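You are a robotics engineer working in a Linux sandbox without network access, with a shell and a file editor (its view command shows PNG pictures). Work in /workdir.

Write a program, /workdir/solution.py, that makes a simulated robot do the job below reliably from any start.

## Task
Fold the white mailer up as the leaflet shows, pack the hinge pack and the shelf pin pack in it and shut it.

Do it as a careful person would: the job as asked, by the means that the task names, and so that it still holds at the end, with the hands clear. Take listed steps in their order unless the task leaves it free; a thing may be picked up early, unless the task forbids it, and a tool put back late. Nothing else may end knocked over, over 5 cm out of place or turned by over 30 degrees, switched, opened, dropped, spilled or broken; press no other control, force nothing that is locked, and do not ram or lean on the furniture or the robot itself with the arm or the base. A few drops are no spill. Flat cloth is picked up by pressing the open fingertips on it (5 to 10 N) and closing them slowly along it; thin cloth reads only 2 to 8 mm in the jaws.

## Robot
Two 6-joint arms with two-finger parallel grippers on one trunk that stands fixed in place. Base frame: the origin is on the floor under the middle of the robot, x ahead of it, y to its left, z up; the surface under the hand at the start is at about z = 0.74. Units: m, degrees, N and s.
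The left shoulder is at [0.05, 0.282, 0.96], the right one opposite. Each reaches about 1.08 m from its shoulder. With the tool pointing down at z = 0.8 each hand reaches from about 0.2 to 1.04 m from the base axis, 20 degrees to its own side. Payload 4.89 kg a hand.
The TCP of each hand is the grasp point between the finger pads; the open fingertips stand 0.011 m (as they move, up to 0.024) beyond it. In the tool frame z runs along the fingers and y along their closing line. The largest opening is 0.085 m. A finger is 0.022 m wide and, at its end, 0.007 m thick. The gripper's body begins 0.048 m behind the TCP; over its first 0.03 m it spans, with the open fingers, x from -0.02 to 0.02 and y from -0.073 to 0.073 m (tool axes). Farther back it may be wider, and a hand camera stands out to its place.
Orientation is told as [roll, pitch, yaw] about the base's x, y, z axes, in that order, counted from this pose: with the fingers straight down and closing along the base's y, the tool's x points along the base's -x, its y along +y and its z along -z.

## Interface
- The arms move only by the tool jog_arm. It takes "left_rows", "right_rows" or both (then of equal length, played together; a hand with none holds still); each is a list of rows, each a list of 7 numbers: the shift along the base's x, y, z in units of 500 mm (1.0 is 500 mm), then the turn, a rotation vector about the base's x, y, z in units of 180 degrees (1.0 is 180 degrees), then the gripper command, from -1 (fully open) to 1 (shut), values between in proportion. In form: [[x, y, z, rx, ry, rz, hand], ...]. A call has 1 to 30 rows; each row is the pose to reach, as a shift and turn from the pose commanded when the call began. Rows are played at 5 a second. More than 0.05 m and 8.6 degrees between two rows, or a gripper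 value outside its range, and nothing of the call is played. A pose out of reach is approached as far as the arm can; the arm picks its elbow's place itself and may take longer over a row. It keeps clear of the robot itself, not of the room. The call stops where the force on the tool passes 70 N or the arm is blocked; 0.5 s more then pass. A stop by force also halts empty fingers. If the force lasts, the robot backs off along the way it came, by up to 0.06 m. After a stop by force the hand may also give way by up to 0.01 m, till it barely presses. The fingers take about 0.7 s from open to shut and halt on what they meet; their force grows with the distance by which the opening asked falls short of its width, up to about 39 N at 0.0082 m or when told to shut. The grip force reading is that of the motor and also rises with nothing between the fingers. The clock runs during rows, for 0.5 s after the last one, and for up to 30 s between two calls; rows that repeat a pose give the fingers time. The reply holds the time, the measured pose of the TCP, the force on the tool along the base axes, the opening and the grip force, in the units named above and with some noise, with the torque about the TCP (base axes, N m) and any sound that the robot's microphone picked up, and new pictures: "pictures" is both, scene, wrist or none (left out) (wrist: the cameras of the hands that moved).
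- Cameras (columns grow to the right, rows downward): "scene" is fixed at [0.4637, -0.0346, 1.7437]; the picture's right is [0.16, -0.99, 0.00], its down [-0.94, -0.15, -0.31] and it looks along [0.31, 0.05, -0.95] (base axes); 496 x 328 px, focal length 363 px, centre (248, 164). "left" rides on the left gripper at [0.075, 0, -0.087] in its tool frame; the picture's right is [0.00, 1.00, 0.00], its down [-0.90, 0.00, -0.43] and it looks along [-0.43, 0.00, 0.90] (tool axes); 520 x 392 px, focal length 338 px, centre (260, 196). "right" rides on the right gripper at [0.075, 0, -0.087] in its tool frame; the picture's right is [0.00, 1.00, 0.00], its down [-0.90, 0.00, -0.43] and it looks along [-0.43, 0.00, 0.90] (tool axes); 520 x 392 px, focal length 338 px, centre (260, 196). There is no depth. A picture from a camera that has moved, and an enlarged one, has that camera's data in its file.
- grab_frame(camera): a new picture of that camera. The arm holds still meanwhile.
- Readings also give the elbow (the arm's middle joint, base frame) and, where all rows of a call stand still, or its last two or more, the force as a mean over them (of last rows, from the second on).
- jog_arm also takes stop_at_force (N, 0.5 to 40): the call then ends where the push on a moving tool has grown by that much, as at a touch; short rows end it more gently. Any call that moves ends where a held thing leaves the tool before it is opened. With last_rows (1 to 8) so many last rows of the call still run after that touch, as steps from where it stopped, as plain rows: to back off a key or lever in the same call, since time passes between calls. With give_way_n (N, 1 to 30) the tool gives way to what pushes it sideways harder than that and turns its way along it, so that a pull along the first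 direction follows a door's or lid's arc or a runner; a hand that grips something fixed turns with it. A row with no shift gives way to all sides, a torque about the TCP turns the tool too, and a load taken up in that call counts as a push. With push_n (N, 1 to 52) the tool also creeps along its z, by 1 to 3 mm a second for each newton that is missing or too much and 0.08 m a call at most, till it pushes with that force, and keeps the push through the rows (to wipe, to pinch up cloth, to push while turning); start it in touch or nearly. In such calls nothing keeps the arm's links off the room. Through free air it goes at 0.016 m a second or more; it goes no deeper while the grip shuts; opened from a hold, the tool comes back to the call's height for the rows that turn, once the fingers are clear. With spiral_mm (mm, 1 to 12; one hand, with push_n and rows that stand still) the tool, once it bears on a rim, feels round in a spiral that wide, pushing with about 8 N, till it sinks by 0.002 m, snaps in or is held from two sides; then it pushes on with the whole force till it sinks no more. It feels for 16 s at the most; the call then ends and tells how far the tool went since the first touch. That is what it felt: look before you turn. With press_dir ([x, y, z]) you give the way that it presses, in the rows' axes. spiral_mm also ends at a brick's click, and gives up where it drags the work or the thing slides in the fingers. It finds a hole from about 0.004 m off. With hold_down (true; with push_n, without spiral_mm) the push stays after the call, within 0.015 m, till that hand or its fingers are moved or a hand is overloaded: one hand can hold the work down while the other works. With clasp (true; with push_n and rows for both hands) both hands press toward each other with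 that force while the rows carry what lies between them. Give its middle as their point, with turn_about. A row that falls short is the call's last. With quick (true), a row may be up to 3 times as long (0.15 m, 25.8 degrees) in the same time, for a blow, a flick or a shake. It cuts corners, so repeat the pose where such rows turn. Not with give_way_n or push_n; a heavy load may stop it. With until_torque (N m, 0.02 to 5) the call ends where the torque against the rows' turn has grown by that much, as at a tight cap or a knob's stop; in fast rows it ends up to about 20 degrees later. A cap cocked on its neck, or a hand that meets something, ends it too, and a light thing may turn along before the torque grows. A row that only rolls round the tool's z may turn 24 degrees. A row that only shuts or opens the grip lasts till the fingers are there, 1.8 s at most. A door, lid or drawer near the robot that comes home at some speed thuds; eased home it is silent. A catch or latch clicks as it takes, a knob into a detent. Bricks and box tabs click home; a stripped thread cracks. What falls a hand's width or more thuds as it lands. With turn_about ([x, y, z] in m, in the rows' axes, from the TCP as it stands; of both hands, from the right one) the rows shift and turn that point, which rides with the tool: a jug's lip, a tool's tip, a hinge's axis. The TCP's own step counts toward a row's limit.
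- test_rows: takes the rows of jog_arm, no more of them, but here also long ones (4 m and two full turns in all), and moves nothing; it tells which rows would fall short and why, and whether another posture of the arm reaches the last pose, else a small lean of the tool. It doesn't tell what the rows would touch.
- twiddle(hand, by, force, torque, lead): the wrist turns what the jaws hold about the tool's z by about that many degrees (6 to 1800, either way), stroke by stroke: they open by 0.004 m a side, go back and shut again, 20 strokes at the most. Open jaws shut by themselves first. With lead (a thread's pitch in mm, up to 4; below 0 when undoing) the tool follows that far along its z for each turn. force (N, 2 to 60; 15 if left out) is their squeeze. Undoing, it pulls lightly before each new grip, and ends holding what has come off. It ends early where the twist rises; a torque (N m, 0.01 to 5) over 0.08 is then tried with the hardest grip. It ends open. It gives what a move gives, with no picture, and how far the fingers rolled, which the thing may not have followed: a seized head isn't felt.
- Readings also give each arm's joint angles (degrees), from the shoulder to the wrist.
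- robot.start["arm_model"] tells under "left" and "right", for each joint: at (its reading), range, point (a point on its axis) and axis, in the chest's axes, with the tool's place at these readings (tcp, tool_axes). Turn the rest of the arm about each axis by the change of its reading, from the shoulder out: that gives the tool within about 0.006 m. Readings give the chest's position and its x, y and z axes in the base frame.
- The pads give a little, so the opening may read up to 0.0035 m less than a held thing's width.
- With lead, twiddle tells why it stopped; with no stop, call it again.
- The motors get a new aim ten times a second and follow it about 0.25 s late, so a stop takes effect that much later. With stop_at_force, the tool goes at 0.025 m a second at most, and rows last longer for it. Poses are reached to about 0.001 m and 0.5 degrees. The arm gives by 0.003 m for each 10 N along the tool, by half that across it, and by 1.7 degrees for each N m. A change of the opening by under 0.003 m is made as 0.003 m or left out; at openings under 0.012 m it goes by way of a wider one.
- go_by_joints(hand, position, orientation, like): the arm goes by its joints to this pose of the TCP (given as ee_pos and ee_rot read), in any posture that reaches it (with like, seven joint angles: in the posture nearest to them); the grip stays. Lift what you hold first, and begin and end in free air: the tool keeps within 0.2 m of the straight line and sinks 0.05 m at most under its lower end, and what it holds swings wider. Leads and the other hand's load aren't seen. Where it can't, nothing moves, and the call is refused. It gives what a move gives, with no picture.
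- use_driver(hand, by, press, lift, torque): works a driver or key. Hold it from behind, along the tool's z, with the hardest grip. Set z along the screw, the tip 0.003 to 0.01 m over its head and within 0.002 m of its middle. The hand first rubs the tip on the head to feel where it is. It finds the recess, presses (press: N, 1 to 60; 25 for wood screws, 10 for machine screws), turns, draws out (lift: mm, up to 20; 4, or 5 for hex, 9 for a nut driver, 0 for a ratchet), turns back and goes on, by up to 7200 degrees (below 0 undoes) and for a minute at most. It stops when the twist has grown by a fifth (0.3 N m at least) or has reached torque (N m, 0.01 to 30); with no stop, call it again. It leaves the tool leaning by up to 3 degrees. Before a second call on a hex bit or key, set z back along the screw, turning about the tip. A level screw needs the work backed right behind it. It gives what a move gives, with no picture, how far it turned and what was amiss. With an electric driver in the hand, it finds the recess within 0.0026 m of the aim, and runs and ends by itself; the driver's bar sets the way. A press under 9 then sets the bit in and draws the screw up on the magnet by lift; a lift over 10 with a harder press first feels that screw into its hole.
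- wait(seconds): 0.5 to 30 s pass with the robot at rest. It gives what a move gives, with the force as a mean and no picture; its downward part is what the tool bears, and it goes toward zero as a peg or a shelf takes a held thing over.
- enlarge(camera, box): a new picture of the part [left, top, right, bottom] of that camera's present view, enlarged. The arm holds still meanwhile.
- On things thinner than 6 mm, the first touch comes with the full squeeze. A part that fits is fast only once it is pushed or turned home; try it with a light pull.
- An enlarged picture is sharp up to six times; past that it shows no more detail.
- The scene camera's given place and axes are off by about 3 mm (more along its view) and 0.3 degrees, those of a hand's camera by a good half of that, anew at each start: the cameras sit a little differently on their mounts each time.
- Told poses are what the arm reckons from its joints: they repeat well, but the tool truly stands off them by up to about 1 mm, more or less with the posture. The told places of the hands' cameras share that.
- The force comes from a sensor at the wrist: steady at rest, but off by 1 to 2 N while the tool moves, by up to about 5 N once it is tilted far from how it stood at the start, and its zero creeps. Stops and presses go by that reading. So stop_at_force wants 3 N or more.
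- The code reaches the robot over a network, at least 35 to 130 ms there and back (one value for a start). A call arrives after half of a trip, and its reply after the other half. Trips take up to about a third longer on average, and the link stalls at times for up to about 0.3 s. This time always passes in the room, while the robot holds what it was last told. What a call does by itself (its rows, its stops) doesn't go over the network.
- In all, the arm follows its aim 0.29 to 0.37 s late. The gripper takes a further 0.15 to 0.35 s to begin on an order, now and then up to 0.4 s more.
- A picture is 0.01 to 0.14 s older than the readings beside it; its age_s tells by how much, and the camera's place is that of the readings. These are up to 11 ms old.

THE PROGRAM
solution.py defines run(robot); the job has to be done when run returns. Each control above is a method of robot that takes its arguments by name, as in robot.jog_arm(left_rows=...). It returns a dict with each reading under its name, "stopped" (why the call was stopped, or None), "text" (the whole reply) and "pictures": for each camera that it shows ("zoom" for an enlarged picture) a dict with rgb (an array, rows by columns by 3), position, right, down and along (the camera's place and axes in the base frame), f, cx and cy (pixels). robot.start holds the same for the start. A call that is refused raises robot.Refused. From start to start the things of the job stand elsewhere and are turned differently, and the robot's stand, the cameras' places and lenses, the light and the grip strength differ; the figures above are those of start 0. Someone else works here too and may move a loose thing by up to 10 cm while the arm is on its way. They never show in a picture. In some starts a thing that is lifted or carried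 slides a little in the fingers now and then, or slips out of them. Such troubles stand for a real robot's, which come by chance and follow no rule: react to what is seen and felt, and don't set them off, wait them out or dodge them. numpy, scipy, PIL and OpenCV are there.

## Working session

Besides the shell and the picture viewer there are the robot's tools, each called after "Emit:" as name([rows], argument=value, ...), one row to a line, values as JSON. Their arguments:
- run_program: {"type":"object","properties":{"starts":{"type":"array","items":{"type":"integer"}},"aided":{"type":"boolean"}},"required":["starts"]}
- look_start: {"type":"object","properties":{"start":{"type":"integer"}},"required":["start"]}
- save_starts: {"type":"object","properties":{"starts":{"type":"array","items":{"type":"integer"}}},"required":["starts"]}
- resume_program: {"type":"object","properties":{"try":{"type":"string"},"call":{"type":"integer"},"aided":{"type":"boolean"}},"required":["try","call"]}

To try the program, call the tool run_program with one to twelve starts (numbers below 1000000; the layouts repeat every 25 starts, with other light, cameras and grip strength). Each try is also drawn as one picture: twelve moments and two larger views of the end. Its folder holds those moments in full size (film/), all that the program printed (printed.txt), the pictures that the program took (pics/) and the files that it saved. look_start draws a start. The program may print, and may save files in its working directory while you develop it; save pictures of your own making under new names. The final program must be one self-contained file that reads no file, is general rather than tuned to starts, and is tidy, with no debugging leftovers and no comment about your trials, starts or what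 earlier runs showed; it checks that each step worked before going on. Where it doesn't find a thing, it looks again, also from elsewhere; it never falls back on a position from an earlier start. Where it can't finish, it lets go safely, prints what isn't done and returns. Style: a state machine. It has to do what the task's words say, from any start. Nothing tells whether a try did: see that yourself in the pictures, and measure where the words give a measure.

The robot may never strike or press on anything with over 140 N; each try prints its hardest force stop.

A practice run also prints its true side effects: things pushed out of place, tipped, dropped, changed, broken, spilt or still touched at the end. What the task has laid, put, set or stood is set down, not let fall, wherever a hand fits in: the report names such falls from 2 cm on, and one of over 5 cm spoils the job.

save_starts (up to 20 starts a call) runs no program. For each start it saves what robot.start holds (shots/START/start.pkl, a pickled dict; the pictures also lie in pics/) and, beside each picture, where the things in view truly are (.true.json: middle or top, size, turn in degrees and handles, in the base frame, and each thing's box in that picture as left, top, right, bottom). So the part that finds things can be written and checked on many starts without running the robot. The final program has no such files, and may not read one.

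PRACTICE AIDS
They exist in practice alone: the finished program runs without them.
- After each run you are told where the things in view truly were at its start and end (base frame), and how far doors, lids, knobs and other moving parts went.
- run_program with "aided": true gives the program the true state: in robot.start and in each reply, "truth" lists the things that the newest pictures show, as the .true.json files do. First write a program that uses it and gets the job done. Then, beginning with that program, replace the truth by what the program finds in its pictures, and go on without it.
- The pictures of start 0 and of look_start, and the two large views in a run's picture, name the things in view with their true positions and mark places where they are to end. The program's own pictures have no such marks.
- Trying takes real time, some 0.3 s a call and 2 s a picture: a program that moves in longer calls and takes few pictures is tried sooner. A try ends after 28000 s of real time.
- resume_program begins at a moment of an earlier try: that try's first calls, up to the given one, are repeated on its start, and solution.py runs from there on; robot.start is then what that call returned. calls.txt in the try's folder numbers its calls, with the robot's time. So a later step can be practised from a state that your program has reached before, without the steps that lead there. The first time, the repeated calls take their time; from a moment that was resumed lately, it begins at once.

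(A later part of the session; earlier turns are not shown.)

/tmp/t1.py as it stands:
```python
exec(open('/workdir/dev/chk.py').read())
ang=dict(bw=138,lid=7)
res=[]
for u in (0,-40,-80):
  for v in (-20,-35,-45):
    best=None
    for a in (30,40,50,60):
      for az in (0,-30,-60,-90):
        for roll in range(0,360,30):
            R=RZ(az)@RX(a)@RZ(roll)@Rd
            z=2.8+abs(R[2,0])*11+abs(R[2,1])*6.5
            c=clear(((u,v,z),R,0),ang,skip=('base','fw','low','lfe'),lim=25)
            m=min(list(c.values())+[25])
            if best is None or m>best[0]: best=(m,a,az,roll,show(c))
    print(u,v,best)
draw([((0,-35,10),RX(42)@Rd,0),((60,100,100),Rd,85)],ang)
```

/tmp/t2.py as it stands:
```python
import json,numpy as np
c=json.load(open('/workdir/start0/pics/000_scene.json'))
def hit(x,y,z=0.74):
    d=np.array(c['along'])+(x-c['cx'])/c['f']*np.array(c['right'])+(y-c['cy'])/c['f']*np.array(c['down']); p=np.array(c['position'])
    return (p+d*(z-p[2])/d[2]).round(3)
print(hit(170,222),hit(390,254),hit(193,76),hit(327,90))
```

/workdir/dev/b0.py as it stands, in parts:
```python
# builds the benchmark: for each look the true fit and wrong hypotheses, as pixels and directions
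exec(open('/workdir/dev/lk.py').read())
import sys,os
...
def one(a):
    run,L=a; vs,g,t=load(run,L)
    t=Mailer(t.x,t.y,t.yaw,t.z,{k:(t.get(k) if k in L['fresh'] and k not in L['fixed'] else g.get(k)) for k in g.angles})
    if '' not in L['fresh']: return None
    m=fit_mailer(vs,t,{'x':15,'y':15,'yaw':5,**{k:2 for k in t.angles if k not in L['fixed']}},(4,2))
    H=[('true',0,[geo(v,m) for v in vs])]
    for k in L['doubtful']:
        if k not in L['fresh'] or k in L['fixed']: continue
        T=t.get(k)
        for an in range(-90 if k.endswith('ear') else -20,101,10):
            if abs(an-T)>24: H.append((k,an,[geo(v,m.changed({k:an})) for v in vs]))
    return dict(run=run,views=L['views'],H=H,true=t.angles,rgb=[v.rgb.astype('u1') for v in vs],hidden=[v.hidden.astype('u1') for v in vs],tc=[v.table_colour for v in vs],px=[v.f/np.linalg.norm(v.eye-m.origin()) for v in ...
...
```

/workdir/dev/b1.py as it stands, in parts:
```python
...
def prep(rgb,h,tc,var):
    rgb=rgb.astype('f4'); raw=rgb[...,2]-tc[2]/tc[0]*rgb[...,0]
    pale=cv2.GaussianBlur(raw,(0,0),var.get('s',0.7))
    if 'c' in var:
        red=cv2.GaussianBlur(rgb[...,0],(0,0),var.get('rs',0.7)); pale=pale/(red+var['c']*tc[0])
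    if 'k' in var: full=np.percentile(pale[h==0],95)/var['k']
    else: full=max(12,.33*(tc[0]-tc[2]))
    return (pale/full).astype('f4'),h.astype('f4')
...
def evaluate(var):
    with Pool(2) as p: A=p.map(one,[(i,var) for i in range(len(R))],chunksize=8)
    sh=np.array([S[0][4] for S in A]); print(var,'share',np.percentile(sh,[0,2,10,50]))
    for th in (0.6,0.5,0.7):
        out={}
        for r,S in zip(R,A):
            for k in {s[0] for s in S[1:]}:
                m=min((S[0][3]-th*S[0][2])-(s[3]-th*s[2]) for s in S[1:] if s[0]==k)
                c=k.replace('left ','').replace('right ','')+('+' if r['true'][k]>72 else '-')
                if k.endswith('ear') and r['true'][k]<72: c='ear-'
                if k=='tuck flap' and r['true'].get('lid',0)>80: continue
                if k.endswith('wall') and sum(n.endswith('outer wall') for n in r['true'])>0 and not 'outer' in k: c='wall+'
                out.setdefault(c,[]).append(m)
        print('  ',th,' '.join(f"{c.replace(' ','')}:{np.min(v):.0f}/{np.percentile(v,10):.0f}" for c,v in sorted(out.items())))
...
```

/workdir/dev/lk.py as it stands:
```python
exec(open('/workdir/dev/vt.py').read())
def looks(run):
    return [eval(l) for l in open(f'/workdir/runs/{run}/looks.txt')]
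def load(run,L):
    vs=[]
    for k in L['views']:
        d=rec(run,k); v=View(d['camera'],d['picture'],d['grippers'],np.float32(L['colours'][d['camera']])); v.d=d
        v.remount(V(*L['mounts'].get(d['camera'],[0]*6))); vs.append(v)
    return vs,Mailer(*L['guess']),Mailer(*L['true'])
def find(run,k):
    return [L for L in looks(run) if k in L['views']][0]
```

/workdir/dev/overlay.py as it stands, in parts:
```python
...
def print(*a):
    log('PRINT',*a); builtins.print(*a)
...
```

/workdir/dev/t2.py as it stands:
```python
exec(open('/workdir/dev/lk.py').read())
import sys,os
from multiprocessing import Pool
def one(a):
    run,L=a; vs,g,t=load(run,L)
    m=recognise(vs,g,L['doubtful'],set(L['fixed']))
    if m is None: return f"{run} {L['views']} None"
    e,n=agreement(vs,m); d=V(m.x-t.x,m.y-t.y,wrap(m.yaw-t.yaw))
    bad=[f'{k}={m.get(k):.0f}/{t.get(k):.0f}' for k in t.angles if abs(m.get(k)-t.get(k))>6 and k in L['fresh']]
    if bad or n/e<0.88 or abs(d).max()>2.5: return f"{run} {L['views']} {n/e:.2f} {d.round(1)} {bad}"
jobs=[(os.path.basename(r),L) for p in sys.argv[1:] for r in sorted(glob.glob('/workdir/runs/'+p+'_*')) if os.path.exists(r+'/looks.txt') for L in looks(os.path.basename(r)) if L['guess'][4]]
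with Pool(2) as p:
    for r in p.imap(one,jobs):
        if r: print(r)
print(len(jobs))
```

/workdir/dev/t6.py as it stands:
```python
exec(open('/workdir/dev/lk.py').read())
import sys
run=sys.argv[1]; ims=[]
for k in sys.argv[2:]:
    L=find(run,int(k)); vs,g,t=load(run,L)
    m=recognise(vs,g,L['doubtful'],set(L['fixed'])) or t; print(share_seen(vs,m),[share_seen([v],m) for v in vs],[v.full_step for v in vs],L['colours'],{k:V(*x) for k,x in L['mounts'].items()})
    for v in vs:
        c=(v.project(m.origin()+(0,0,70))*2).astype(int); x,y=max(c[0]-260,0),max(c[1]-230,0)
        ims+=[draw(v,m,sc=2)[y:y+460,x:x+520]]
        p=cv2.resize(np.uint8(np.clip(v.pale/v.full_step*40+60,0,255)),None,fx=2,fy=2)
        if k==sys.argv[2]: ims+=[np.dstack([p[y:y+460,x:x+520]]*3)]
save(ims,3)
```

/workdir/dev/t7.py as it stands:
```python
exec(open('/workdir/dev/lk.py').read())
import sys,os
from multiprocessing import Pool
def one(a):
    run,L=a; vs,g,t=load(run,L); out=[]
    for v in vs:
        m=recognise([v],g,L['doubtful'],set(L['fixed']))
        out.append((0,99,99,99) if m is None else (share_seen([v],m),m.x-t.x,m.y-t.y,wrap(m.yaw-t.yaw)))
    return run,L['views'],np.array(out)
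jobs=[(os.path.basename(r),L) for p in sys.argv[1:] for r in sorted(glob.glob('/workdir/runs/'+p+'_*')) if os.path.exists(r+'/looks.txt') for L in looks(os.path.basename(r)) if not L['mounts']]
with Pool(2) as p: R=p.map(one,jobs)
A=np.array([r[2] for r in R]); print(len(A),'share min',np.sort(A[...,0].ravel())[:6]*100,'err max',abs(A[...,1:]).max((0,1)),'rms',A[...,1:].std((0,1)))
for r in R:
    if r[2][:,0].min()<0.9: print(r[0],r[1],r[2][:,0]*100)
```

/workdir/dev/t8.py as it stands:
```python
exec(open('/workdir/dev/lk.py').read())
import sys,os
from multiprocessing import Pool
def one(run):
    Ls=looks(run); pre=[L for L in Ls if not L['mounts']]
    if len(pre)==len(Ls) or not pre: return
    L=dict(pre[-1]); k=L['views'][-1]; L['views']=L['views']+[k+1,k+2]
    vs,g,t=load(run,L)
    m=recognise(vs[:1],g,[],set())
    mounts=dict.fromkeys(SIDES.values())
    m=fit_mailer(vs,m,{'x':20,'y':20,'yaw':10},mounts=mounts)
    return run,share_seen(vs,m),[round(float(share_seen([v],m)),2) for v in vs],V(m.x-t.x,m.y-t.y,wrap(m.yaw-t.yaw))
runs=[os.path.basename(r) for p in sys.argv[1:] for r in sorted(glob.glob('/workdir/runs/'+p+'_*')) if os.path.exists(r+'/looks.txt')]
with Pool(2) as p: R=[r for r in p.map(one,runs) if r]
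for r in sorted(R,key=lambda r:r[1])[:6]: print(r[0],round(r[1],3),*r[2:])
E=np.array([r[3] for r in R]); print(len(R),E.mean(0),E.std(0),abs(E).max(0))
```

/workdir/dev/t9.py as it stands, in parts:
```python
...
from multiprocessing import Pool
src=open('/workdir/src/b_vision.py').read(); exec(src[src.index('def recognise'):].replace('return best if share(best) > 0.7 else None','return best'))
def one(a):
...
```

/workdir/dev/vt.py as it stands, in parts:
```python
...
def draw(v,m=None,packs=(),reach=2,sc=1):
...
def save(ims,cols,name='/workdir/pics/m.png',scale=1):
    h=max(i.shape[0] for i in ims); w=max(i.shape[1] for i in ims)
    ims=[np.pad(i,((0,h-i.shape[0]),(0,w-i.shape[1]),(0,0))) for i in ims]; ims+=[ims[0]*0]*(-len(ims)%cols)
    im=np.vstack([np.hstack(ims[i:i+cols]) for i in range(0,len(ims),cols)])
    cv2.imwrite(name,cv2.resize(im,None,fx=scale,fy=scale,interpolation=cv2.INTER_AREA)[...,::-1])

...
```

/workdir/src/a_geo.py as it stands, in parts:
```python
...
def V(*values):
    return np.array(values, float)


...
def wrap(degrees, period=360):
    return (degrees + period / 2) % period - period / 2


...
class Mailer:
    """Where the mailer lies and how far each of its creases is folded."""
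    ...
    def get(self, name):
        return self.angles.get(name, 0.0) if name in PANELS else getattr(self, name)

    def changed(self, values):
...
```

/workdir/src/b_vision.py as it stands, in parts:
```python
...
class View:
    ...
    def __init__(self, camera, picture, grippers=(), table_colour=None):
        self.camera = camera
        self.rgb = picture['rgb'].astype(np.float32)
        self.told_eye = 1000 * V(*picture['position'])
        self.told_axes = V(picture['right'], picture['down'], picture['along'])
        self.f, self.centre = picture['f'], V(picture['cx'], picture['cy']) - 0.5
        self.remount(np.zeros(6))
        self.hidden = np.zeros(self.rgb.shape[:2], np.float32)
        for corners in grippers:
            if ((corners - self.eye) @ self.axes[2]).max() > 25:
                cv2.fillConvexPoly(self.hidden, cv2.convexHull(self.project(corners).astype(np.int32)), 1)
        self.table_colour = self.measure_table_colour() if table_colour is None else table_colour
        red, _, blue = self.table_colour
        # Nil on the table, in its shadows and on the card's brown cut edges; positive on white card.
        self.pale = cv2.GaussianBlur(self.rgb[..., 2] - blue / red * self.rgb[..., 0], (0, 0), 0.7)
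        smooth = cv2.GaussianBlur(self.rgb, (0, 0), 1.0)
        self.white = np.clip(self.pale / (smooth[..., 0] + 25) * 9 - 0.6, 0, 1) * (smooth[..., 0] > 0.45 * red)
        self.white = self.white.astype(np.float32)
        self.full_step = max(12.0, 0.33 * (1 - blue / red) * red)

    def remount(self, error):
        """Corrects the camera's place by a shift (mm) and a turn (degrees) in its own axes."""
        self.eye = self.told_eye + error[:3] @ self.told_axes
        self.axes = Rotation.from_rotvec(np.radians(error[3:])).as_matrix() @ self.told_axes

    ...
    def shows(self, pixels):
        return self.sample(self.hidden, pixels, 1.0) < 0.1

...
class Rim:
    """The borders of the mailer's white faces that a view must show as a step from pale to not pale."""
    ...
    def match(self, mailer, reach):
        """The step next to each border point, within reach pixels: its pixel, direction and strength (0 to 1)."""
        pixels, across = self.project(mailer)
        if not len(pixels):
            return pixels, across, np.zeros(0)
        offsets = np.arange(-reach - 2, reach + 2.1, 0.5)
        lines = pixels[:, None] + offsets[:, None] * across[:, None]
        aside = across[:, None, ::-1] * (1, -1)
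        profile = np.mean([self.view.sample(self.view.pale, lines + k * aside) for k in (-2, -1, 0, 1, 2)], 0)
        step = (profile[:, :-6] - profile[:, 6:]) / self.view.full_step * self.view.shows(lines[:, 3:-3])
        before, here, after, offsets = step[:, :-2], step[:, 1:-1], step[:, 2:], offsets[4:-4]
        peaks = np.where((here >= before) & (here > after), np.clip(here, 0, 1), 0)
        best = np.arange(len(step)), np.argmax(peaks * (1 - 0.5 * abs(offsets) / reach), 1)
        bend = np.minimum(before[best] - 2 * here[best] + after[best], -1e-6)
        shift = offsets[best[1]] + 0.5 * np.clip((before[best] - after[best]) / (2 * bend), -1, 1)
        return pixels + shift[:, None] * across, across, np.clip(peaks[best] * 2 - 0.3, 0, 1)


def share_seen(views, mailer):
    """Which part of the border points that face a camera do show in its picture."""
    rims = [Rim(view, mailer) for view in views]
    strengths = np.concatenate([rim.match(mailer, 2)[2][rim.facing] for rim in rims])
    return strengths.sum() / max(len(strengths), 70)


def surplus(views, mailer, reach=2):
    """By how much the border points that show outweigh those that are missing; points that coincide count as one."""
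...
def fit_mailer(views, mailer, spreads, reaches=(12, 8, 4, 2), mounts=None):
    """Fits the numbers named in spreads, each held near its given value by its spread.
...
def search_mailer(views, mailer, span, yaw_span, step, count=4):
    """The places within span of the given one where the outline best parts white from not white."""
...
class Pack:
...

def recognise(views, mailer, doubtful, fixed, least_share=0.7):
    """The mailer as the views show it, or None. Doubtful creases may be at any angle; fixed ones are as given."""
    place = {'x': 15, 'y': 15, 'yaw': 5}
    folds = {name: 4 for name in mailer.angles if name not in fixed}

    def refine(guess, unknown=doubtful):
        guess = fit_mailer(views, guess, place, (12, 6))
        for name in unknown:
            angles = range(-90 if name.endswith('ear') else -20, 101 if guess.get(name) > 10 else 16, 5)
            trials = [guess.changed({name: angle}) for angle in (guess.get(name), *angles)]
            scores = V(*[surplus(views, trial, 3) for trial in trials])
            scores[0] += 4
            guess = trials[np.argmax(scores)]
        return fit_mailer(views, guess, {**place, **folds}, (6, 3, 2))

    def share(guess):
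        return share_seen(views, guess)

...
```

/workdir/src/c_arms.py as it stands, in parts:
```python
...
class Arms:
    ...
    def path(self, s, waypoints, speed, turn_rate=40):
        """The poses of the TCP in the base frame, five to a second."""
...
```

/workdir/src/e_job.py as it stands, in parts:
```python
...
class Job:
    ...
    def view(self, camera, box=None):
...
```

```bash
cd /workdir && cat > dev/t11.py <<'EOF'
exec(open('/workdir/dev/lk.py').read())
import sys
src=open('/workdir/src/b_vision.py').read(); s=src[src.index('def recognise'):]
s=s.replace("            guess = trials[np.argmax(scores)]\n","            guess = trials[np.argmax(scores)]; print('  ',name,'own %.0f'%scores[0],'best',guess.get(name),'%.0f'%scores.max())\n")
s=s.replace("        return fit_mailer(views, guess, {**place, **folds}, (6, 3, 2))","        m=fit_mailer(views, guess, {**place, **folds}, (6, 3, 2)); print('->',V(m.x-t.x,m.y-t.y,wrap(m.yaw-t.yaw)),{k:round(v) for k,v in m.angles.items()},'%.2f %.0f'%(share(m),surplus(views,m))); return m")
exec(s)
L=find(sys.argv[1],int(sys.argv[2])); vs,g,t=load(sys.argv[1],L); print(L['guess'],L['true'],L['doubtful'],L['fresh'])
recognise(vs,g,L['doubtful'],set(L['fixed']))
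EOF
python3 dev/t11.py 070_start1014 32 | cut -c1-400
```

```text
(671.2650296965013, 4.046818344256942, -89.29807845482186, 740.0, {'back wall': 78.65071530953072, 'lid': 1.8781479936651742, 'front wall': 87.0, 'left front ear': -15.0, 'right front ear': -15.0}) (674.0, 2.0, -91.0, 740.0, {'back wall': 74.4, 'lid': 0.9, 'front wall': 86.1, 'left front ear': -12.8, 'right front ear': -12.8}) ['front wall', 'left front ear', 'right front ear'] ['', 'back wall', '
   front wall own 27 best 80 36
   left front ear own 40 best -15.0 40
   right front ear own 40 best -15.0 40
-> [-0.1  0.6  0.2] {'back wall': 74, 'lid': 2, 'front wall': 82, 'left front ear': -13, 'right front ear': -12} 0.74 60
   front wall own 41 best 52.199999999999996 41
   left front ear own 41 best -9.0 41
   right front ear own 41 best -9.0 41
-> [-0.1  0.5  0.2] {'back wall': 74, 'lid': 2, 'front wall': 52, 'left front ear': -9, 'right front ear': -9} 0.87 88
   front wall own 28 best 80 37
   left front ear own 41 best -15.0 41
   right front ear own 41 best -15.0 41
-> [-0.1  0.6  0.2] {'back wall': 74, 'lid': 2, 'front wall': 82, 'left front ear': -13, 'right front ear': -12} 0.74 60
   front wall own 27 best 80 35
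   left front ear own 39 best -15.0 39
   right front ear own 39 best -15.0 39
-> [-0.1  0.6  0.2] {'back wall': 74, 'lid': 2, 'front wall': 82, 'left front ear': -13, 'right front ear': -12} 0.74 60
   back wall own 98 best 73.9404364008195 98
   lid own 98 best 1.891458302052271 98
   front wall own 98 best 55 100
   left front ear own 104 best -9.072897446295833 104
   right front ear own 104 best -9.04180035062894 104
-> [-0.2  0.5  0.2] {'back wall': 74, 'lid': 2, 'front wall': 53, 'left front ear': -10, 'right front ear': -9} 0.87 88
```

```bash
cd /workdir && sed -i 's/for th in (0.6,0.5,0.7):/for th in (0.6,0.5):/' dev/b1.py && python3 dev/b1.py "k=6,c=1" "k=5,c=0.3,rs=3" "k=6,c=0.3,rs=3" "k=6,c=0.5,rs=2" "k=8" "k=6,w=2" "k=7,w=2,c=0.5,rs=2"
```

```text
{'k': 6, 'c': 1} share [0.81 0.87 0.91 0.95]
   0.6 backear+:12/13 backwall+:129/133 ear-:10/17 frontear+:2/6 frontwall+:49/75 lidwing+:22/27 lid+:25/43 lid-:85/88 outerwall+:60/62 tuckflap-:25/34 wall+:84/89
   0.5 backear+:12/15 backwall+:130/134 ear-:11/16 frontear+:2/6 frontwall+:53/79 lidwing+:24/29 lid+:29/43 lid-:88/90 outerwall+:53/57 tuckflap-:25/35 wall+:89/93
{'k': 5, 'c': 0.3, 'rs': 3} share [0.82 0.89 0.91 0.95]
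   0.6 backear+:10/13 backwall+:128/132 ear-:10/17 frontear+:3/5 frontwall+:39/76 lidwing+:22/27 lid+:24/43 lid-:85/88 outerwall+:56/60 tuckflap-:27/34 wall+:80/88
   0.5 backear+:10/14 backwall+:130/134 ear-:11/16 frontear+:3/6 frontwall+:43/80 lidwing+:24/29 lid+:29/43 lid-:88/90 outerwall+:50/55 tuckflap-:27/35 wall+:85/92
{'k': 6, 'c': 0.3, 'rs': 3} share [0.82 0.89 0.92 0.95]
   0.6 backear+:9/13 backwall+:128/131 ear-:10/17 frontear+:3/5 frontwall+:36/76 lidwing+:21/27 lid+:24/42 lid-:84/86 outerwall+:54/58 tuckflap-:26/34 wall+:78/87
   0.5 backear+:10/14 backwall+:129/133 ear-:11/16 frontear+:3/5 frontwall+:40/80 lidwing+:23/28 lid+:29/42 lid-:86/88 outerwall+:47/52 tuckflap-:26/35 wall+:84/91
{'k': 6, 'c': 0.5, 'rs': 2} share [0.82 0.88 0.91 0.95]
   0.6 backear+:10/13 backwall+:128/132 ear-:10/16 frontear+:3/6 frontwall+:38/76 lidwing+:21/26 lid+:23/43 lid-:86/88 outerwall+:57/61 tuckflap-:26/34 wall+:80/88
   0.5 backear+:10/14 backwall+:130/134 ear-:11/16 frontear+:3/6 frontwall+:42/80 lidwing+:23/28 lid+:27/43 lid-:88/90 outerwall+:50/54 tuckflap-:26/35 wall+:86/92
{'k': 8} share [0.82 0.89 0.92 0.96]
   0.6 backear+:8/12 backwall+:125/129 ear-:9/16 frontear+:1/5 frontwall+:38/73 lidwing+:22/28 lid+:30/43 lid-:84/87 outerwall+:58/61 tuckflap-:25/33 wall+:80/88
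   0.5 backear+:8/13 backwall+:126/131 ear-:10/15 frontear+:2/5 frontwall+:42/77 lidwing+:24/29 lid+:34/44 lid-:87/89 outerwall+:52/56 tuckflap-:26/34 wall+:85/93
{'k': 6, 'w': 2} share [0.82 0.88 0.91 0.96]
   0.6 backear+:11/13 backwall+:129/132 ear-:9/14 frontear+:2/5 frontwall+:32/66 lidwing+:22/28 lid+:34/44 lid-:85/88 outerwall+:61/63 tuckflap-:32/39 wall+:82/88
   0.5 backear+:11/14 backwall+:130/134 ear-:8/14 frontear+:2/5 frontwall+:33/67 lidwing+:24/30 lid+:38/44 lid-:88/91 outerwall+:54/58 tuckflap-:33/39 wall+:83/93
{'k': 7, 'w': 2, 'c': 0.5, 'rs': 2} share [0.83 0.89 0.92 0.96]
   0.6 backear+:11/13 backwall+:130/133 ear-:9/16 frontear+:5/7 frontwall+:44/79 lidwing+:25/28 lid+:32/44 lid-:83/86 outerwall+:58/61 tuckflap-:32/38 wall+:84/87
   0.5 backear+:12/14 backwall+:132/134 ear-:9/15 frontear+:4/7 frontwall+:48/83 lidwing+:27/29 lid+:36/44 lid-:86/88 outerwall+:51/55 tuckflap-:32/38 wall+:89/92
```

```bash
cd /workdir && sed -i "s/range(-90 if k.endswith('ear') else -20,101,10)/range(-90 if k.endswith('ear') else -20,101,6 if k.endswith('ear') else 3)/" dev/b0.py && python3 dev/b0.py 059 062 064 065 066 067 068 070 && python3 - <<'EOF'
p='/workdir/dev/b1.py'; s=open(p).read()
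s=s.replace("    if 'c' in var:","    if 'z' in var: pale=np.maximum(pale,var['z'])\n    if 'c' in var:").replace("(0.6,0.5)","(0.6,)")
open(p,'w').write(s)
EOF
python3 dev/b1.py "" "k=6" "k=6,z=0" "k=5,c=0.3" "k=5,c=0.3,z=0" "k=7,w=2,c=0.5,rs=2" "k=7,w=2,c=0.5,rs=2,z=0" "k=7,w=2,c=0.5,z=0" "k=7,w=2,z=0"
```

```text
422
{} share [0.73 0.76 0.89 0.94]
   0.6 backear+:11/13 backwall+:126/131 ear-:7/14 frontear+:0/3 frontwall+:5/32 lidwing+:21/26 lid+:13/33 lid-:79/80 outerwall+:61/64 tuckflap-:23/31 wall+:40/71
{'k': 6} share [0.82 0.89 0.92 0.95]
   0.6 backear+:10/13 backwall+:125/130 ear-:10/16 frontear+:1/4 frontwall+:18/49 lidwing+:21/27 lid+:26/33 lid-:77/78 outerwall+:60/62 tuckflap-:24/30 wall+:71/86
{'k': 6, 'z': 0} share [0.83 0.89 0.92 0.95]
   0.6 backear+:10/13 backwall+:125/129 ear-:10/16 frontear+:1/4 frontwall+:23/62 lidwing+:21/27 lid+:26/35 lid-:80/81 outerwall+:59/61 tuckflap-:29/32 wall+:70/85
{'k': 5, 'c': 0.3} share [0.79 0.86 0.9  0.94]
   0.6 backear+:12/15 backwall+:127/130 ear-:11/17 frontear+:3/6 frontwall+:34/57 lidwing+:20/26 lid+:12/26 lid-:73/74 outerwall+:60/63 tuckflap-:16/26 wall+:84/88
{'k': 5, 'c': 0.3, 'z': 0} share [0.78 0.87 0.91 0.95]
   0.6 backear+:12/15 backwall+:126/130 ear-:11/16 frontear+:3/6 frontwall+:40/64 lidwing+:21/26 lid+:16/32 lid-:74/74 outerwall+:58/62 tuckflap-:21/29 wall+:85/88
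{'k': 7, 'w': 2, 'c': 0.5, 'rs': 2} share [0.83 0.89 0.92 0.96]
   0.6 backear+:11/13 backwall+:127/130 ear-:9/16 frontear+:4/7 frontwall+:26/58 lidwing+:24/27 lid+:22/33 lid-:71/72 outerwall+:58/60 tuckflap-:30/33 wall+:84/86
{'k': 7, 'w': 2, 'c': 0.5, 'rs': 2, 'z': 0} share [0.83 0.89 0.92 0.96]
   0.6 backear+:12/13 backwall+:126/130 ear-:9/15 frontear+:4/7 frontwall+:31/59 lidwing+:24/27 lid+:23/35 lid-:74/75 outerwall+:58/60 tuckflap-:31/33 wall+:84/86
{'k': 7, 'w': 2, 'c': 0.5, 'z': 0} share [0.8  0.87 0.91 0.95]
   0.6 backear+:11/14 backwall+:126/130 ear-:10/16 frontear+:5/6 frontwall+:39/60 lidwing+:24/27 lid+:17/29 lid-:73/74 outerwall+:59/62 tuckflap-:25/30 wall+:86/87
{'k': 7, 'w': 2, 'z': 0} share [0.83 0.89 0.92 0.96]
   0.6 backear+:9/13 backwall+:126/129 ear-:10/14 frontear+:3/5 frontwall+:23/57 lidwing+:24/27 lid+:28/34 lid-:78/80 outerwall+:58/61 tuckflap-:32/35 wall+:70/86
```

```bash
cd /workdir && rm /tmp/bench.pkl; cp -r src src_v1 && python3 - <<'EOF'
p='src/b_vision.py'; s=open(p).read()
a=s.index("        # Nil on the table"); b=s.index("    def remount")
s=s[:a]+'''        # Nil on the table, in its shadows and on the card's brown cut edges; positive on white card.
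        pale = cv2.GaussianBlur(self.rgb[..., 2] - blue / red * self.rgb[..., 0], (0, 0), 0.7)
        light, broad_light = (cv2.GaussianBlur(self.rgb[..., 0], (0, 0), blur) for blur in (1, 2))
        self.white = np.float32(np.clip(pale / (light + 25) * 9 - 0.6, 0, 1) * (light > 0.45 * red))
        pale = np.maximum(pale, 0) / (broad_light + 0.5 * red)
        self.pale = np.float32(pale / max(0.15, np.percentile(pale[self.hidden == 0], 95)))

'''+s[b:]
s=s.replace("offsets = np.arange(-reach - 2, reach + 2.1, 0.5)","offsets = np.arange(-reach - 1.5, reach + 1.6, 0.5)")
s=s.replace("step = (profile[:, :-6] - profile[:, 6:]) / self.view.full_step * self.view.shows(lines[:, 3:-3])","step = 7 * (profile[:, :-4] - profile[:, 4:]) * self.view.shows(lines[:, 2:-2])")
s=s.replace("step[:, 2:], offsets[4:-4]","step[:, 2:], offsets[3:-3]")
open(p,'w').write(s)
EOF
sed -i 's/\[v.full_step for v in vs\],//; s/v.pale\/v.full_step\*40+60/v.pale*200/' dev/t6.py; python3 dev/t11.py 070_start1014 32 | cut -c1-200 | tail -n +2;  python3 dev/t7.py 067 068 070; python3 dev/t8.py 059 062 065 066 067 068 070; cat dev/t1.py; ls dev
```

```text
   front wall own 111 best 85 129
   left front ear own 133 best -15.0 133
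   right front ear own 133 best -15.0 133
-> [-0.1  0.6  0.1] {'back wall': 74, 'lid': 2, 'front wall': 83, 'left front ear': -13, 'right front ear': -12} 0.97 182
   front wall own 42 best 80 124
   left front ear own 128 best -9.0 128
   right front ear own 128 best -15 129
-> [-0.2  0.6  0.2] {'back wall': 74, 'lid': 2, 'front wall': 83, 'left front ear': -12, 'right front ear': -12} 0.97 182
059_start24 0.964 [1.0, 1.0, 0.84, 1.0] [-0.9 -1.2 -0.4]
067_start49 0.97 [1.0, 1.0, 1.0, 0.87] [ 1.4 -0.3  0.1]
066_start22 0.999 [1.0, 1.0, 1.0, 1.0] [ 0.5  0.9 -0.4]
062_start6 0.999 [1.0, 1.0, 1.0, 1.0] [ 2.  -0.1  0.1]
067_start48 0.999 [1.0, 1.0, 1.0, 1.0] [ 1.1 -1.   0.2]
070_start1014 0.999 [1.0, 1.0, 1.0] [0.7 0.1 0. ]
38 [ 0.2 -0.1  0.1] [1.  0.8 0.3] [2.1 2.  0.6]
exec(open('/workdir/dev/lk.py').read())
import time
for run in ('053_start14','056_start14'):
    for L in looks(run):
        vs,g,t=load(run,L); t0=time.time()
        d=L['doubtful']+(['left front ear','right front ear'] if 'front wall' in L['doubtful'] and run[2]=='3' else [])
        m=recognise(vs,g,d,set(L['fixed']))
        if m is None: print(run,L['views'],None); continue
        e,n=agreement(vs,m)
        print(run,L['views'],f'{n/e:.2f}',f'{time.time()-t0:.1f}s',V(m.x-t.x,m.y-t.y,m.yaw-t.yaw).round(1),*[f'{k}={m.get(k):.0f}/{t.get(k):.0f}' for k in t.angles if abs(m.get(k)-t.get(k))>4])
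acc.py
b0.py
b1.py
chk.py
dry.py
e1.py
e10.py
e11.py
e12.py
e13.py
e14.py
e15.py
e16.py
e17.py
e18.py
e19.py
e2.py
e3.py
e4.py
e5.py
e6.py
e7.py
e8.py
e9.py
lib.py
lk.py
model.py
overlay.py
s1.py
steps.py
t1.py
t10.py
t11.py
t2.py
t3.py
t4.py
t5.py
t6.py
t7.py
t8.py
t9.py
tr.py
vis.py
vt.py
x.py
x1.pyTraceback (most recent call last):
  File "/workdir/dev/t7.py", line 12, in <module>
    A=np.array([r[2] for r in R]); print(len(A),'share min',np.sort(A[...,0].ravel())[:6]*100,'err max',abs(A[...,1:]).max((0,1)),'rms',A[...,1:].std((0,1)))
ValueError: setting an array element with a sequence. The requested array has an inhomogeneous shape after 1 dimensions. The detected shape was (102,) + inhomogeneous part.
```

```bash
cd /workdir && sed -i 's/    return run,L\[.views.\],np.array(out)/    return run,L["views"],np.array((out*2)[:2])/' dev/t7.py && python3 dev/t7.py 066 067 068 070; cat > dev/t12.py <<'EOF'
exec(open('/workdir/dev/lk.py').read())
import sys,os,json
from multiprocessing import Pool
def find_mailer(views,mailer):
    guesses = search_mailer(views, mailer.changed({'x': 760, 'y': 0, 'yaw': -90}), 300, 180, 14)
    guesses = [fit_mailer(views, guess, {'x': 20, 'y': 20, 'yaw': 10}, (6, 3, 2)) for guess in guesses]
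    S=[surplus(views,g) for g in guesses]; return guesses[np.argmax(S)],sorted(S)[::-1]
def one(run):
    v=view(run,1); t=v.d['known'].get('')
    if t is None: return
    m,S=find_mailer([v],Mailer(0,0,0))
    return run,np.hypot(m.x-1000*t['centre'][0],m.y-1000*t['centre'][1]),abs(wrap(m.yaw-t['yaw'])),S[0],S[1]
runs=[os.path.basename(r) for p in ('059','062','065','066','067','068','070') for r in sorted(glob.glob('/workdir/runs/'+p+'_*'))]
with Pool(2) as p: R=[r for r in p.map(one,runs) if r]
A=np.array([r[1:] for r in R]); print(len(R),'max',A.max(0),'min',A.min(0))
for r in sorted(R,key=lambda r:r[3])[:4]: print(r[0],V(*r[1:]))
EOF
python3 dev/t12.py
```

```text
132 share min [ 0.  80.1 80.2 82.5 82.6 83.3] err max [99. 99. 99.] rms [6.3 6.4 6.1]
066_start23 [10, 11] [80.1 99.3]
066_start23 [12, 13] [83.4 94.1]
066_start23 [14, 15] [ 0.  99.4]
066_start23 [16, 17] [83.3 97.3]
066_start23 [18, 19] [86.  99.8]
067_start46 [12, 13] [82.5 90.4]
067_start46 [14, 15] [88.9 97.7]
067_start46 [16, 17] [89. 98.]
067_start46 [20, 21] [88.7 99.9]
067_start49 [10, 11] [ 84. 100.]
067_start49 [14, 15] [ 80.2 100. ]
067_start49 [18, 19] [ 82.6 100. ]
39 max [ 13.4   0.8 107.7 107.4] min [  1.5   0.   96.1 -16.9]
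068_start82 [ 1.5  0.5 96.1 96. ]
067_start43 [  2.7   0.2 101.1 100.8]
067_start45 [  2.1   0.  101.7 101.7]
068_start45 [  2.1   0.  101.7 101.7]
```

```bash
cd /workdir && (time timeout 570 python3 dev/t2.py 059 062 064 065 066 067 068 070) 2>&1 | cut -c1-130 | grep -v 059_start24 | tail -50
```

```text
059_start12 [53, 54] 0.85 [-2.2  2.3 -0.3] []
062_start5 [48, 49] 0.86 [ 1.2 -2.5 -0.2] []
064_start5 [1, 2] 0.87 [-0.8 -2.2 -0.2] []
065_start15 [35, 36] 0.94 [-1.2  0.3 -0.2] ['left front ear=96/89']
065_start17 [26, 27] 0.93 [-1.   0.2  0.2] ['left front ear=98/89']
065_start17 [60, 61] 0.93 [-1.2  3.  -0.3] []
065_start8 [19, 20] 0.99 [ 2.5  2.2 -0.1] []
065_start8 [37, 38] 0.93 [2.5 1.3 0.2] []
065_start8 [39, 40] 0.94 [2.9 1.8 0. ] []
065_start8 [43, 44] 0.93 [ 1.4  3.6 -0.1] []
066_start13 [49, 50] 0.92 [-1.3  0.9  0.4] ['lid=100/91']
066_start20 [30, 31] 0.99 [-0.7  0.1 -0.3] ['right front ear=90/97']
066_start20 [32, 33] 0.99 [-0.4 -0.2 -0.3] ['right front ear=90/97']
066_start22 [35, 36] 0.99 [ 0.2  0.5 -0.3] ['right front ear=90/96']
066_start22 [37, 38] 0.98 [ 0.1  0.3 -0.4] ['right front ear=90/96']
066_start22 [39, 40] 0.98 [-0.4 -0.1 -0.3] ['right front ear=90/96']
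066_start22 [57, 58] 0.87 [-0.2 -1.6 -0.3] []
066_start7 [30, 31] 0.94 [-1.4  0.2 -0.2] ['left front ear=97/89']
067_start30 [50, 51] 0.86 [-0.  -2.1  0.1] []
068_start82 [31, 32] 0.92 [-0.6  1.1 -0.9] ['left front ear=97/89']
070_start1008 [29, 30] 0.90 [-0.2  2.9  0.1] []
070_start1008 [33, 34] 0.90 [-0.1  2.9  0.2] []
070_start1008 [35, 36] 0.86 [-0.5  2.7 -0.8] []
070_start1014 [56, 57] 0.89 [ 0.5  2.7 -0.7] []
422

real	7m49.175s
user	14m56.063s
sys	0m2.080s
```

```bash
cd /workdir && cat > dev/t13.py <<'EOF'
exec(open('/workdir/dev/lk.py').read())
ims=[]
for run,k in (('066_start23',14),('067_start49',14),('067_start46',12)):
    L=find(run,k); vs,g,t=load(run,L); v=vs[0]
    m=fit_mailer([v],t,{'x':15,'y':15,'yaw':5},(6,3,2)); print(share_seen([v],m),V(g.x-t.x,g.y-t.y,wrap(g.yaw-t.yaw)),len(Rim(v,m).panel))
    ims+=[draw(v,m),np.dstack([np.uint8(np.clip(v.pale*200,0,255))]*3)]
save(ims[::2]+ims[1::2],3)
EOF
python3 dev/t13.py
```

```text
0.6919192 [-20.4  22.1 -12.4] 198
0.80149317 [-21.1 -10.1  10.7] 198
0.8249095 [23.5  8.4 -1.1] 208
```

View /workdir/pics/m.png

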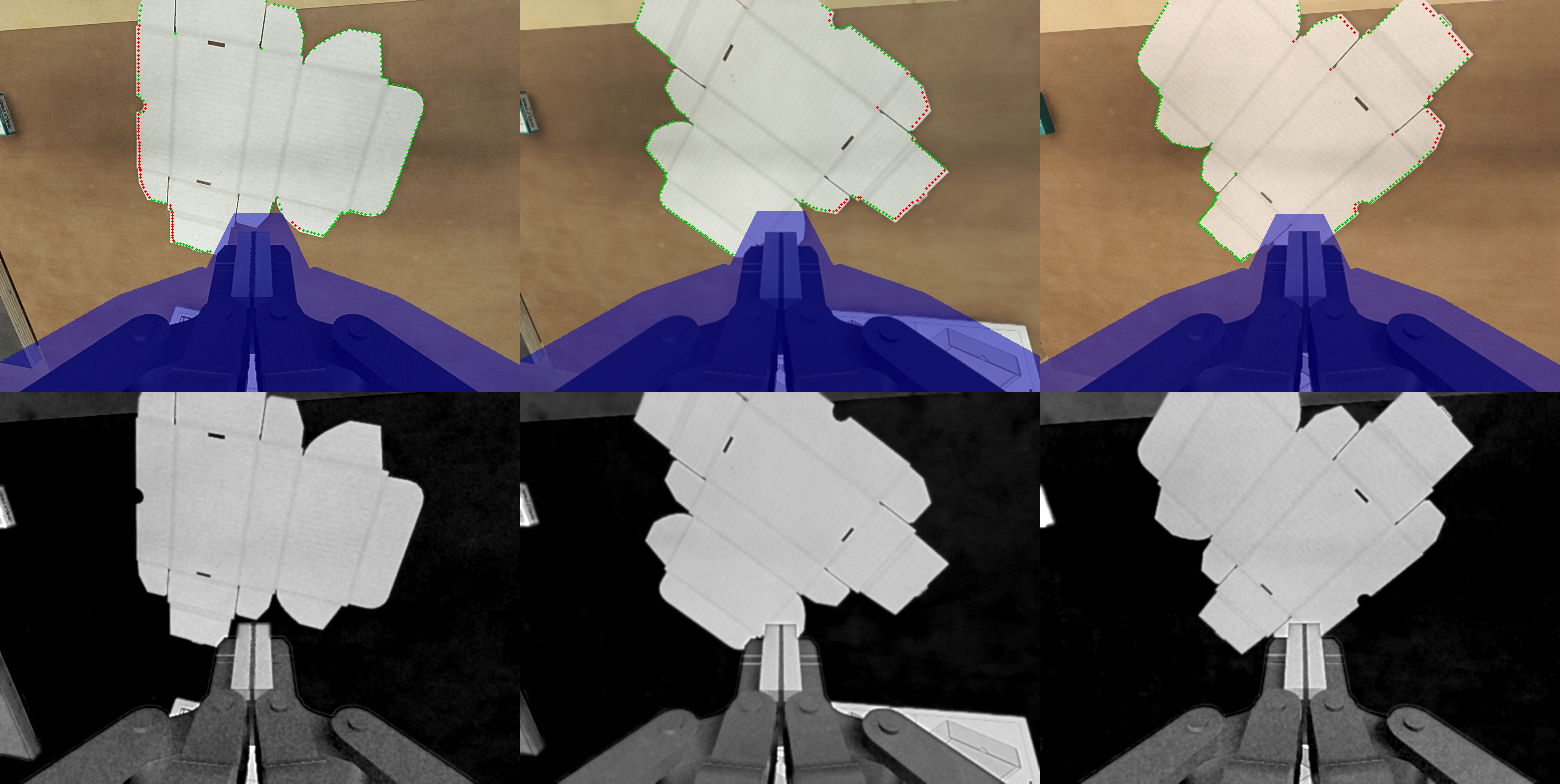

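```bash
cd /workdir && ls && cat mk.sh && wc -l src/*.py && cat src/a_geo.py
```

```text
__pycache__
cl.sh
dev
geo.py
keep_v1.py
lg.sh
mk.sh
mont.py
pics
rect.py
rect2.py
rs.sh
runs
shots
sm.sh
solution.py
src
src_bak8
src_v1
start0
tab.py
xs.sh
#!/bin/bash
cd /workdir
if [ -z "$1" ]; then cat src/*.py > solution.py; else cat src/*.py dev/overlay.py dev/$1.py > solution.py; fi
python3 -m py_compile solution.py
  157 src/a_geo.py
  357 src/b_vision.py
  208 src/c_arms.py
  276 src/d_folds.py
  549 src/e_job.py
 1547 total
"""Folds the white mailer as its leaflet shows, packs both packs into it and shuts it.

Lengths are in mm, angles in degrees. The mailer's own frame has its origin under the
middle of the base, u to the right, v towards the lid and z up. A hand's pose is
(fingertips, axes, opening) in that frame.
"""
import re
from contextlib import suppress

import cv2
import numpy as np
from scipy.optimize import least_squares
from scipy.spatial.distance import cdist
from scipy.spatial.transform import Rotation


# ---------------------------------------------------------------- geometry

def V(*values):
    return np.array(values, float)


def turn(axis, degrees):
    axis = np.asarray(axis, float)
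    return Rotation.from_rotvec(axis / np.linalg.norm(axis) * np.radians(degrees)).as_matrix()


def RX(degrees):
    return turn((1, 0, 0), degrees)


def RY(degrees):
    return turn((0, 1, 0), degrees)


def RZ(degrees):
    return turn((0, 0, 1), degrees)


def cos_sin(degrees):
    return np.cos(np.radians(degrees)), np.sin(np.radians(degrees))


def wrap(degrees, period=360):
    return (degrees + period / 2) % period - period / 2


def inside(points, polygon):
    """Which of the points (n x 2) lie in the polygon."""
    a = np.asarray(polygon, float)
    b = np.roll(a, -1, 0)
    x, y = points[:, :1], points[:, 1:2]
    rise = np.where(b[:, 1] == a[:, 1], 1e-9, b[:, 1] - a[:, 1])
    crossed = ((a[:, 1] > y) != (b[:, 1] > y)) & (x < a[:, 0] + (y - a[:, 1]) * (b[:, 0] - a[:, 0]) / rise)
    return crossed.sum(1) % 2 == 1


# ---------------------------------------------------------------- the things

TABLE_Z = 740.0
CARD = 2.8
SPRINGS_BACK_TO = 0.6                   # the part of a fold that stays
HALF_WIDTH, HALF_DEPTH = 98.3, 51.5     # from the middle of the base to its creases
EAR_CREASE, WING_CREASE, LID_DEPTH = 94.9, 87.1, 99.8
LID_CREASE = V(0, HALF_DEPTH, 54.2)     # once the back wall stands
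BLANK_MIDDLE, BLANK_RADIUS = V(0, 45, 0), 230
SIDES = {-1: 'left', 1: 'right'}
PACKS = {'hinge pack': V(70, 40, 18), 'shelf pin pack': V(60, 36, 18)}


def make_panels():
    """name -> (parent, point on the crease, direction away from it, outline on the flat blank)"""
    def mirrored(half):
        return half + [(-u, v) for u, v in half[::-1] if u]

    panels = {
        'base': (None, None, None, mirrored([(98.3, -51.5), (98.3, 51.5)])),
        'front wall': ('base', (0, -51.5), (0, -1), mirrored(
            [(0, -93.6), (5.5, -95.2), (9.5, -99.1), (11, -104.6), (96, -104.6), (96, -51.5)])),
        'back wall': ('base', (0, 51.5), (0, 1), mirrored([(96, 51.5), (96, 105)])),
        'lid': ('back wall', (0, 104.3), (0, 1), mirrored([(88.1, 104.3), (88.1, 205.1)])),
        'tuck flap': ('lid', (0, 204.1), (0, 1), mirrored(
            [(82.8, 204.1), (82.8, 230), (81.1, 238.4), (76.4, 245.6), (69.2, 250.3), (60.8, 252)]))}
    ear = [(94.9, 55), (138.7, 55), (142.7, 59), (142.7, 86.8), (117.7, 101.3), (94.9, 103)]
    for s, side in SIDES.items():
        for name, parent, crease, outline in (
                ('front ear', 'front wall', 94.9, [(u, -v) for u, v in ear]),
                ('back ear', 'back wall', 94.9, ear),
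                ('outer wall', 'base', 98.3, [(98.3, -53.2), (152.6, -53.2), (152.6, 53.2), (98.3, 53.2)]),
                ('wall top', f'{side} outer wall', 151.3,
                 [(151.3, -49.2), (158.1, -48.9), (158.1, 48.9), (151.3, 49.2)]),
                ('inner wall', f'{side} wall top', 158.1,
                 [(158.1, -48.9), (209.7, -45.9), (209.7, -10), (212.7, -8), (212.7, 8), (209.7, 10),
                  (209.7, 45.9), (158.1, 48.9)]),
                ('lid wing', 'lid', 87.1,
                 [(87.1, 107.7), (96, 109), (103, 112.5), (110, 118), (117, 127), (124, 137), (131.3, 150),
                  (131.3, 182.7), (87.1, 197.7)])):
            panels[f'{side} {name}'] = (parent, (s * crease, 0), (s, 0), [(s * u, v) for u, v in outline])
    return panels


def make_rim(panels):
    """Points along the panels' borders: panel number, place, outward normal, and whether the border is a cut."""
    number, places, normals = [], [], []
    for i, (_, _, _, outline) in enumerate(panels.values()):
        for a, b in zip(V(*outline), np.roll(outline, -1, 0)):
            length = np.linalg.norm(b - a)
            count = int(length / 5)
            normal = V(b[1] - a[1], a[0] - b[0]) / length
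            if inside(((a + b) / 2 + normal * 0.5)[None], outline)[0]:
                normal = -normal
            for k in range(count):
                number.append(i)
                places.append(a + (b - a) * (k + 0.5) / count)
                normals.append(normal)
    places, normals = np.array(places), np.array(normals)
    joined = np.any([inside(places + 0.6 * normals, panel[3]) for panel in panels.values()], 0)
    return np.array(number), places, np.c_[normals, np.zeros(len(normals))], ~joined


PANELS = make_panels()
RIM_PANEL, RIM_PLACE, RIM_NORMAL, RIM_CUT = make_rim(PANELS)


class Mailer:
    """Where the mailer lies and how far each of its creases is folded."""

    def __init__(self, x, y, yaw, z=TABLE_Z, angles=None):
        self.x, self.y, self.yaw, self.z = x, y, yaw, z
        self.angles = dict(angles or {})

    def origin(self):
        return V(self.x, self.y, self.z)

    def get(self, name):
        return self.angles.get(name, 0.0) if name in PANELS else getattr(self, name)

    def changed(self, values):
        other = Mailer(self.x, self.y, self.yaw, self.z, self.angles)
        for name, value in values.items():
            if name in PANELS:
                other.angles[name] = value
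            else:
                setattr(other, name, value)
        return other

    def placed(self):
        """For each panel, the turn and the shift from the flat blank into the base frame."""
        place = {'base': (RZ(self.yaw), self.origin())}
        for name, (parent, point, away, _) in PANELS.items():
            if parent:
                fold, crease = turn((away[1], -away[0], 0), self.get(name)), V(*point, CARD / 2)
                axes, shift = place[parent]
                place[name] = (axes @ fold, axes @ (crease - fold @ crease) + shift)
        return np.array([p[0] for p in place.values()]), np.array([p[1] for p in place.values()])
```

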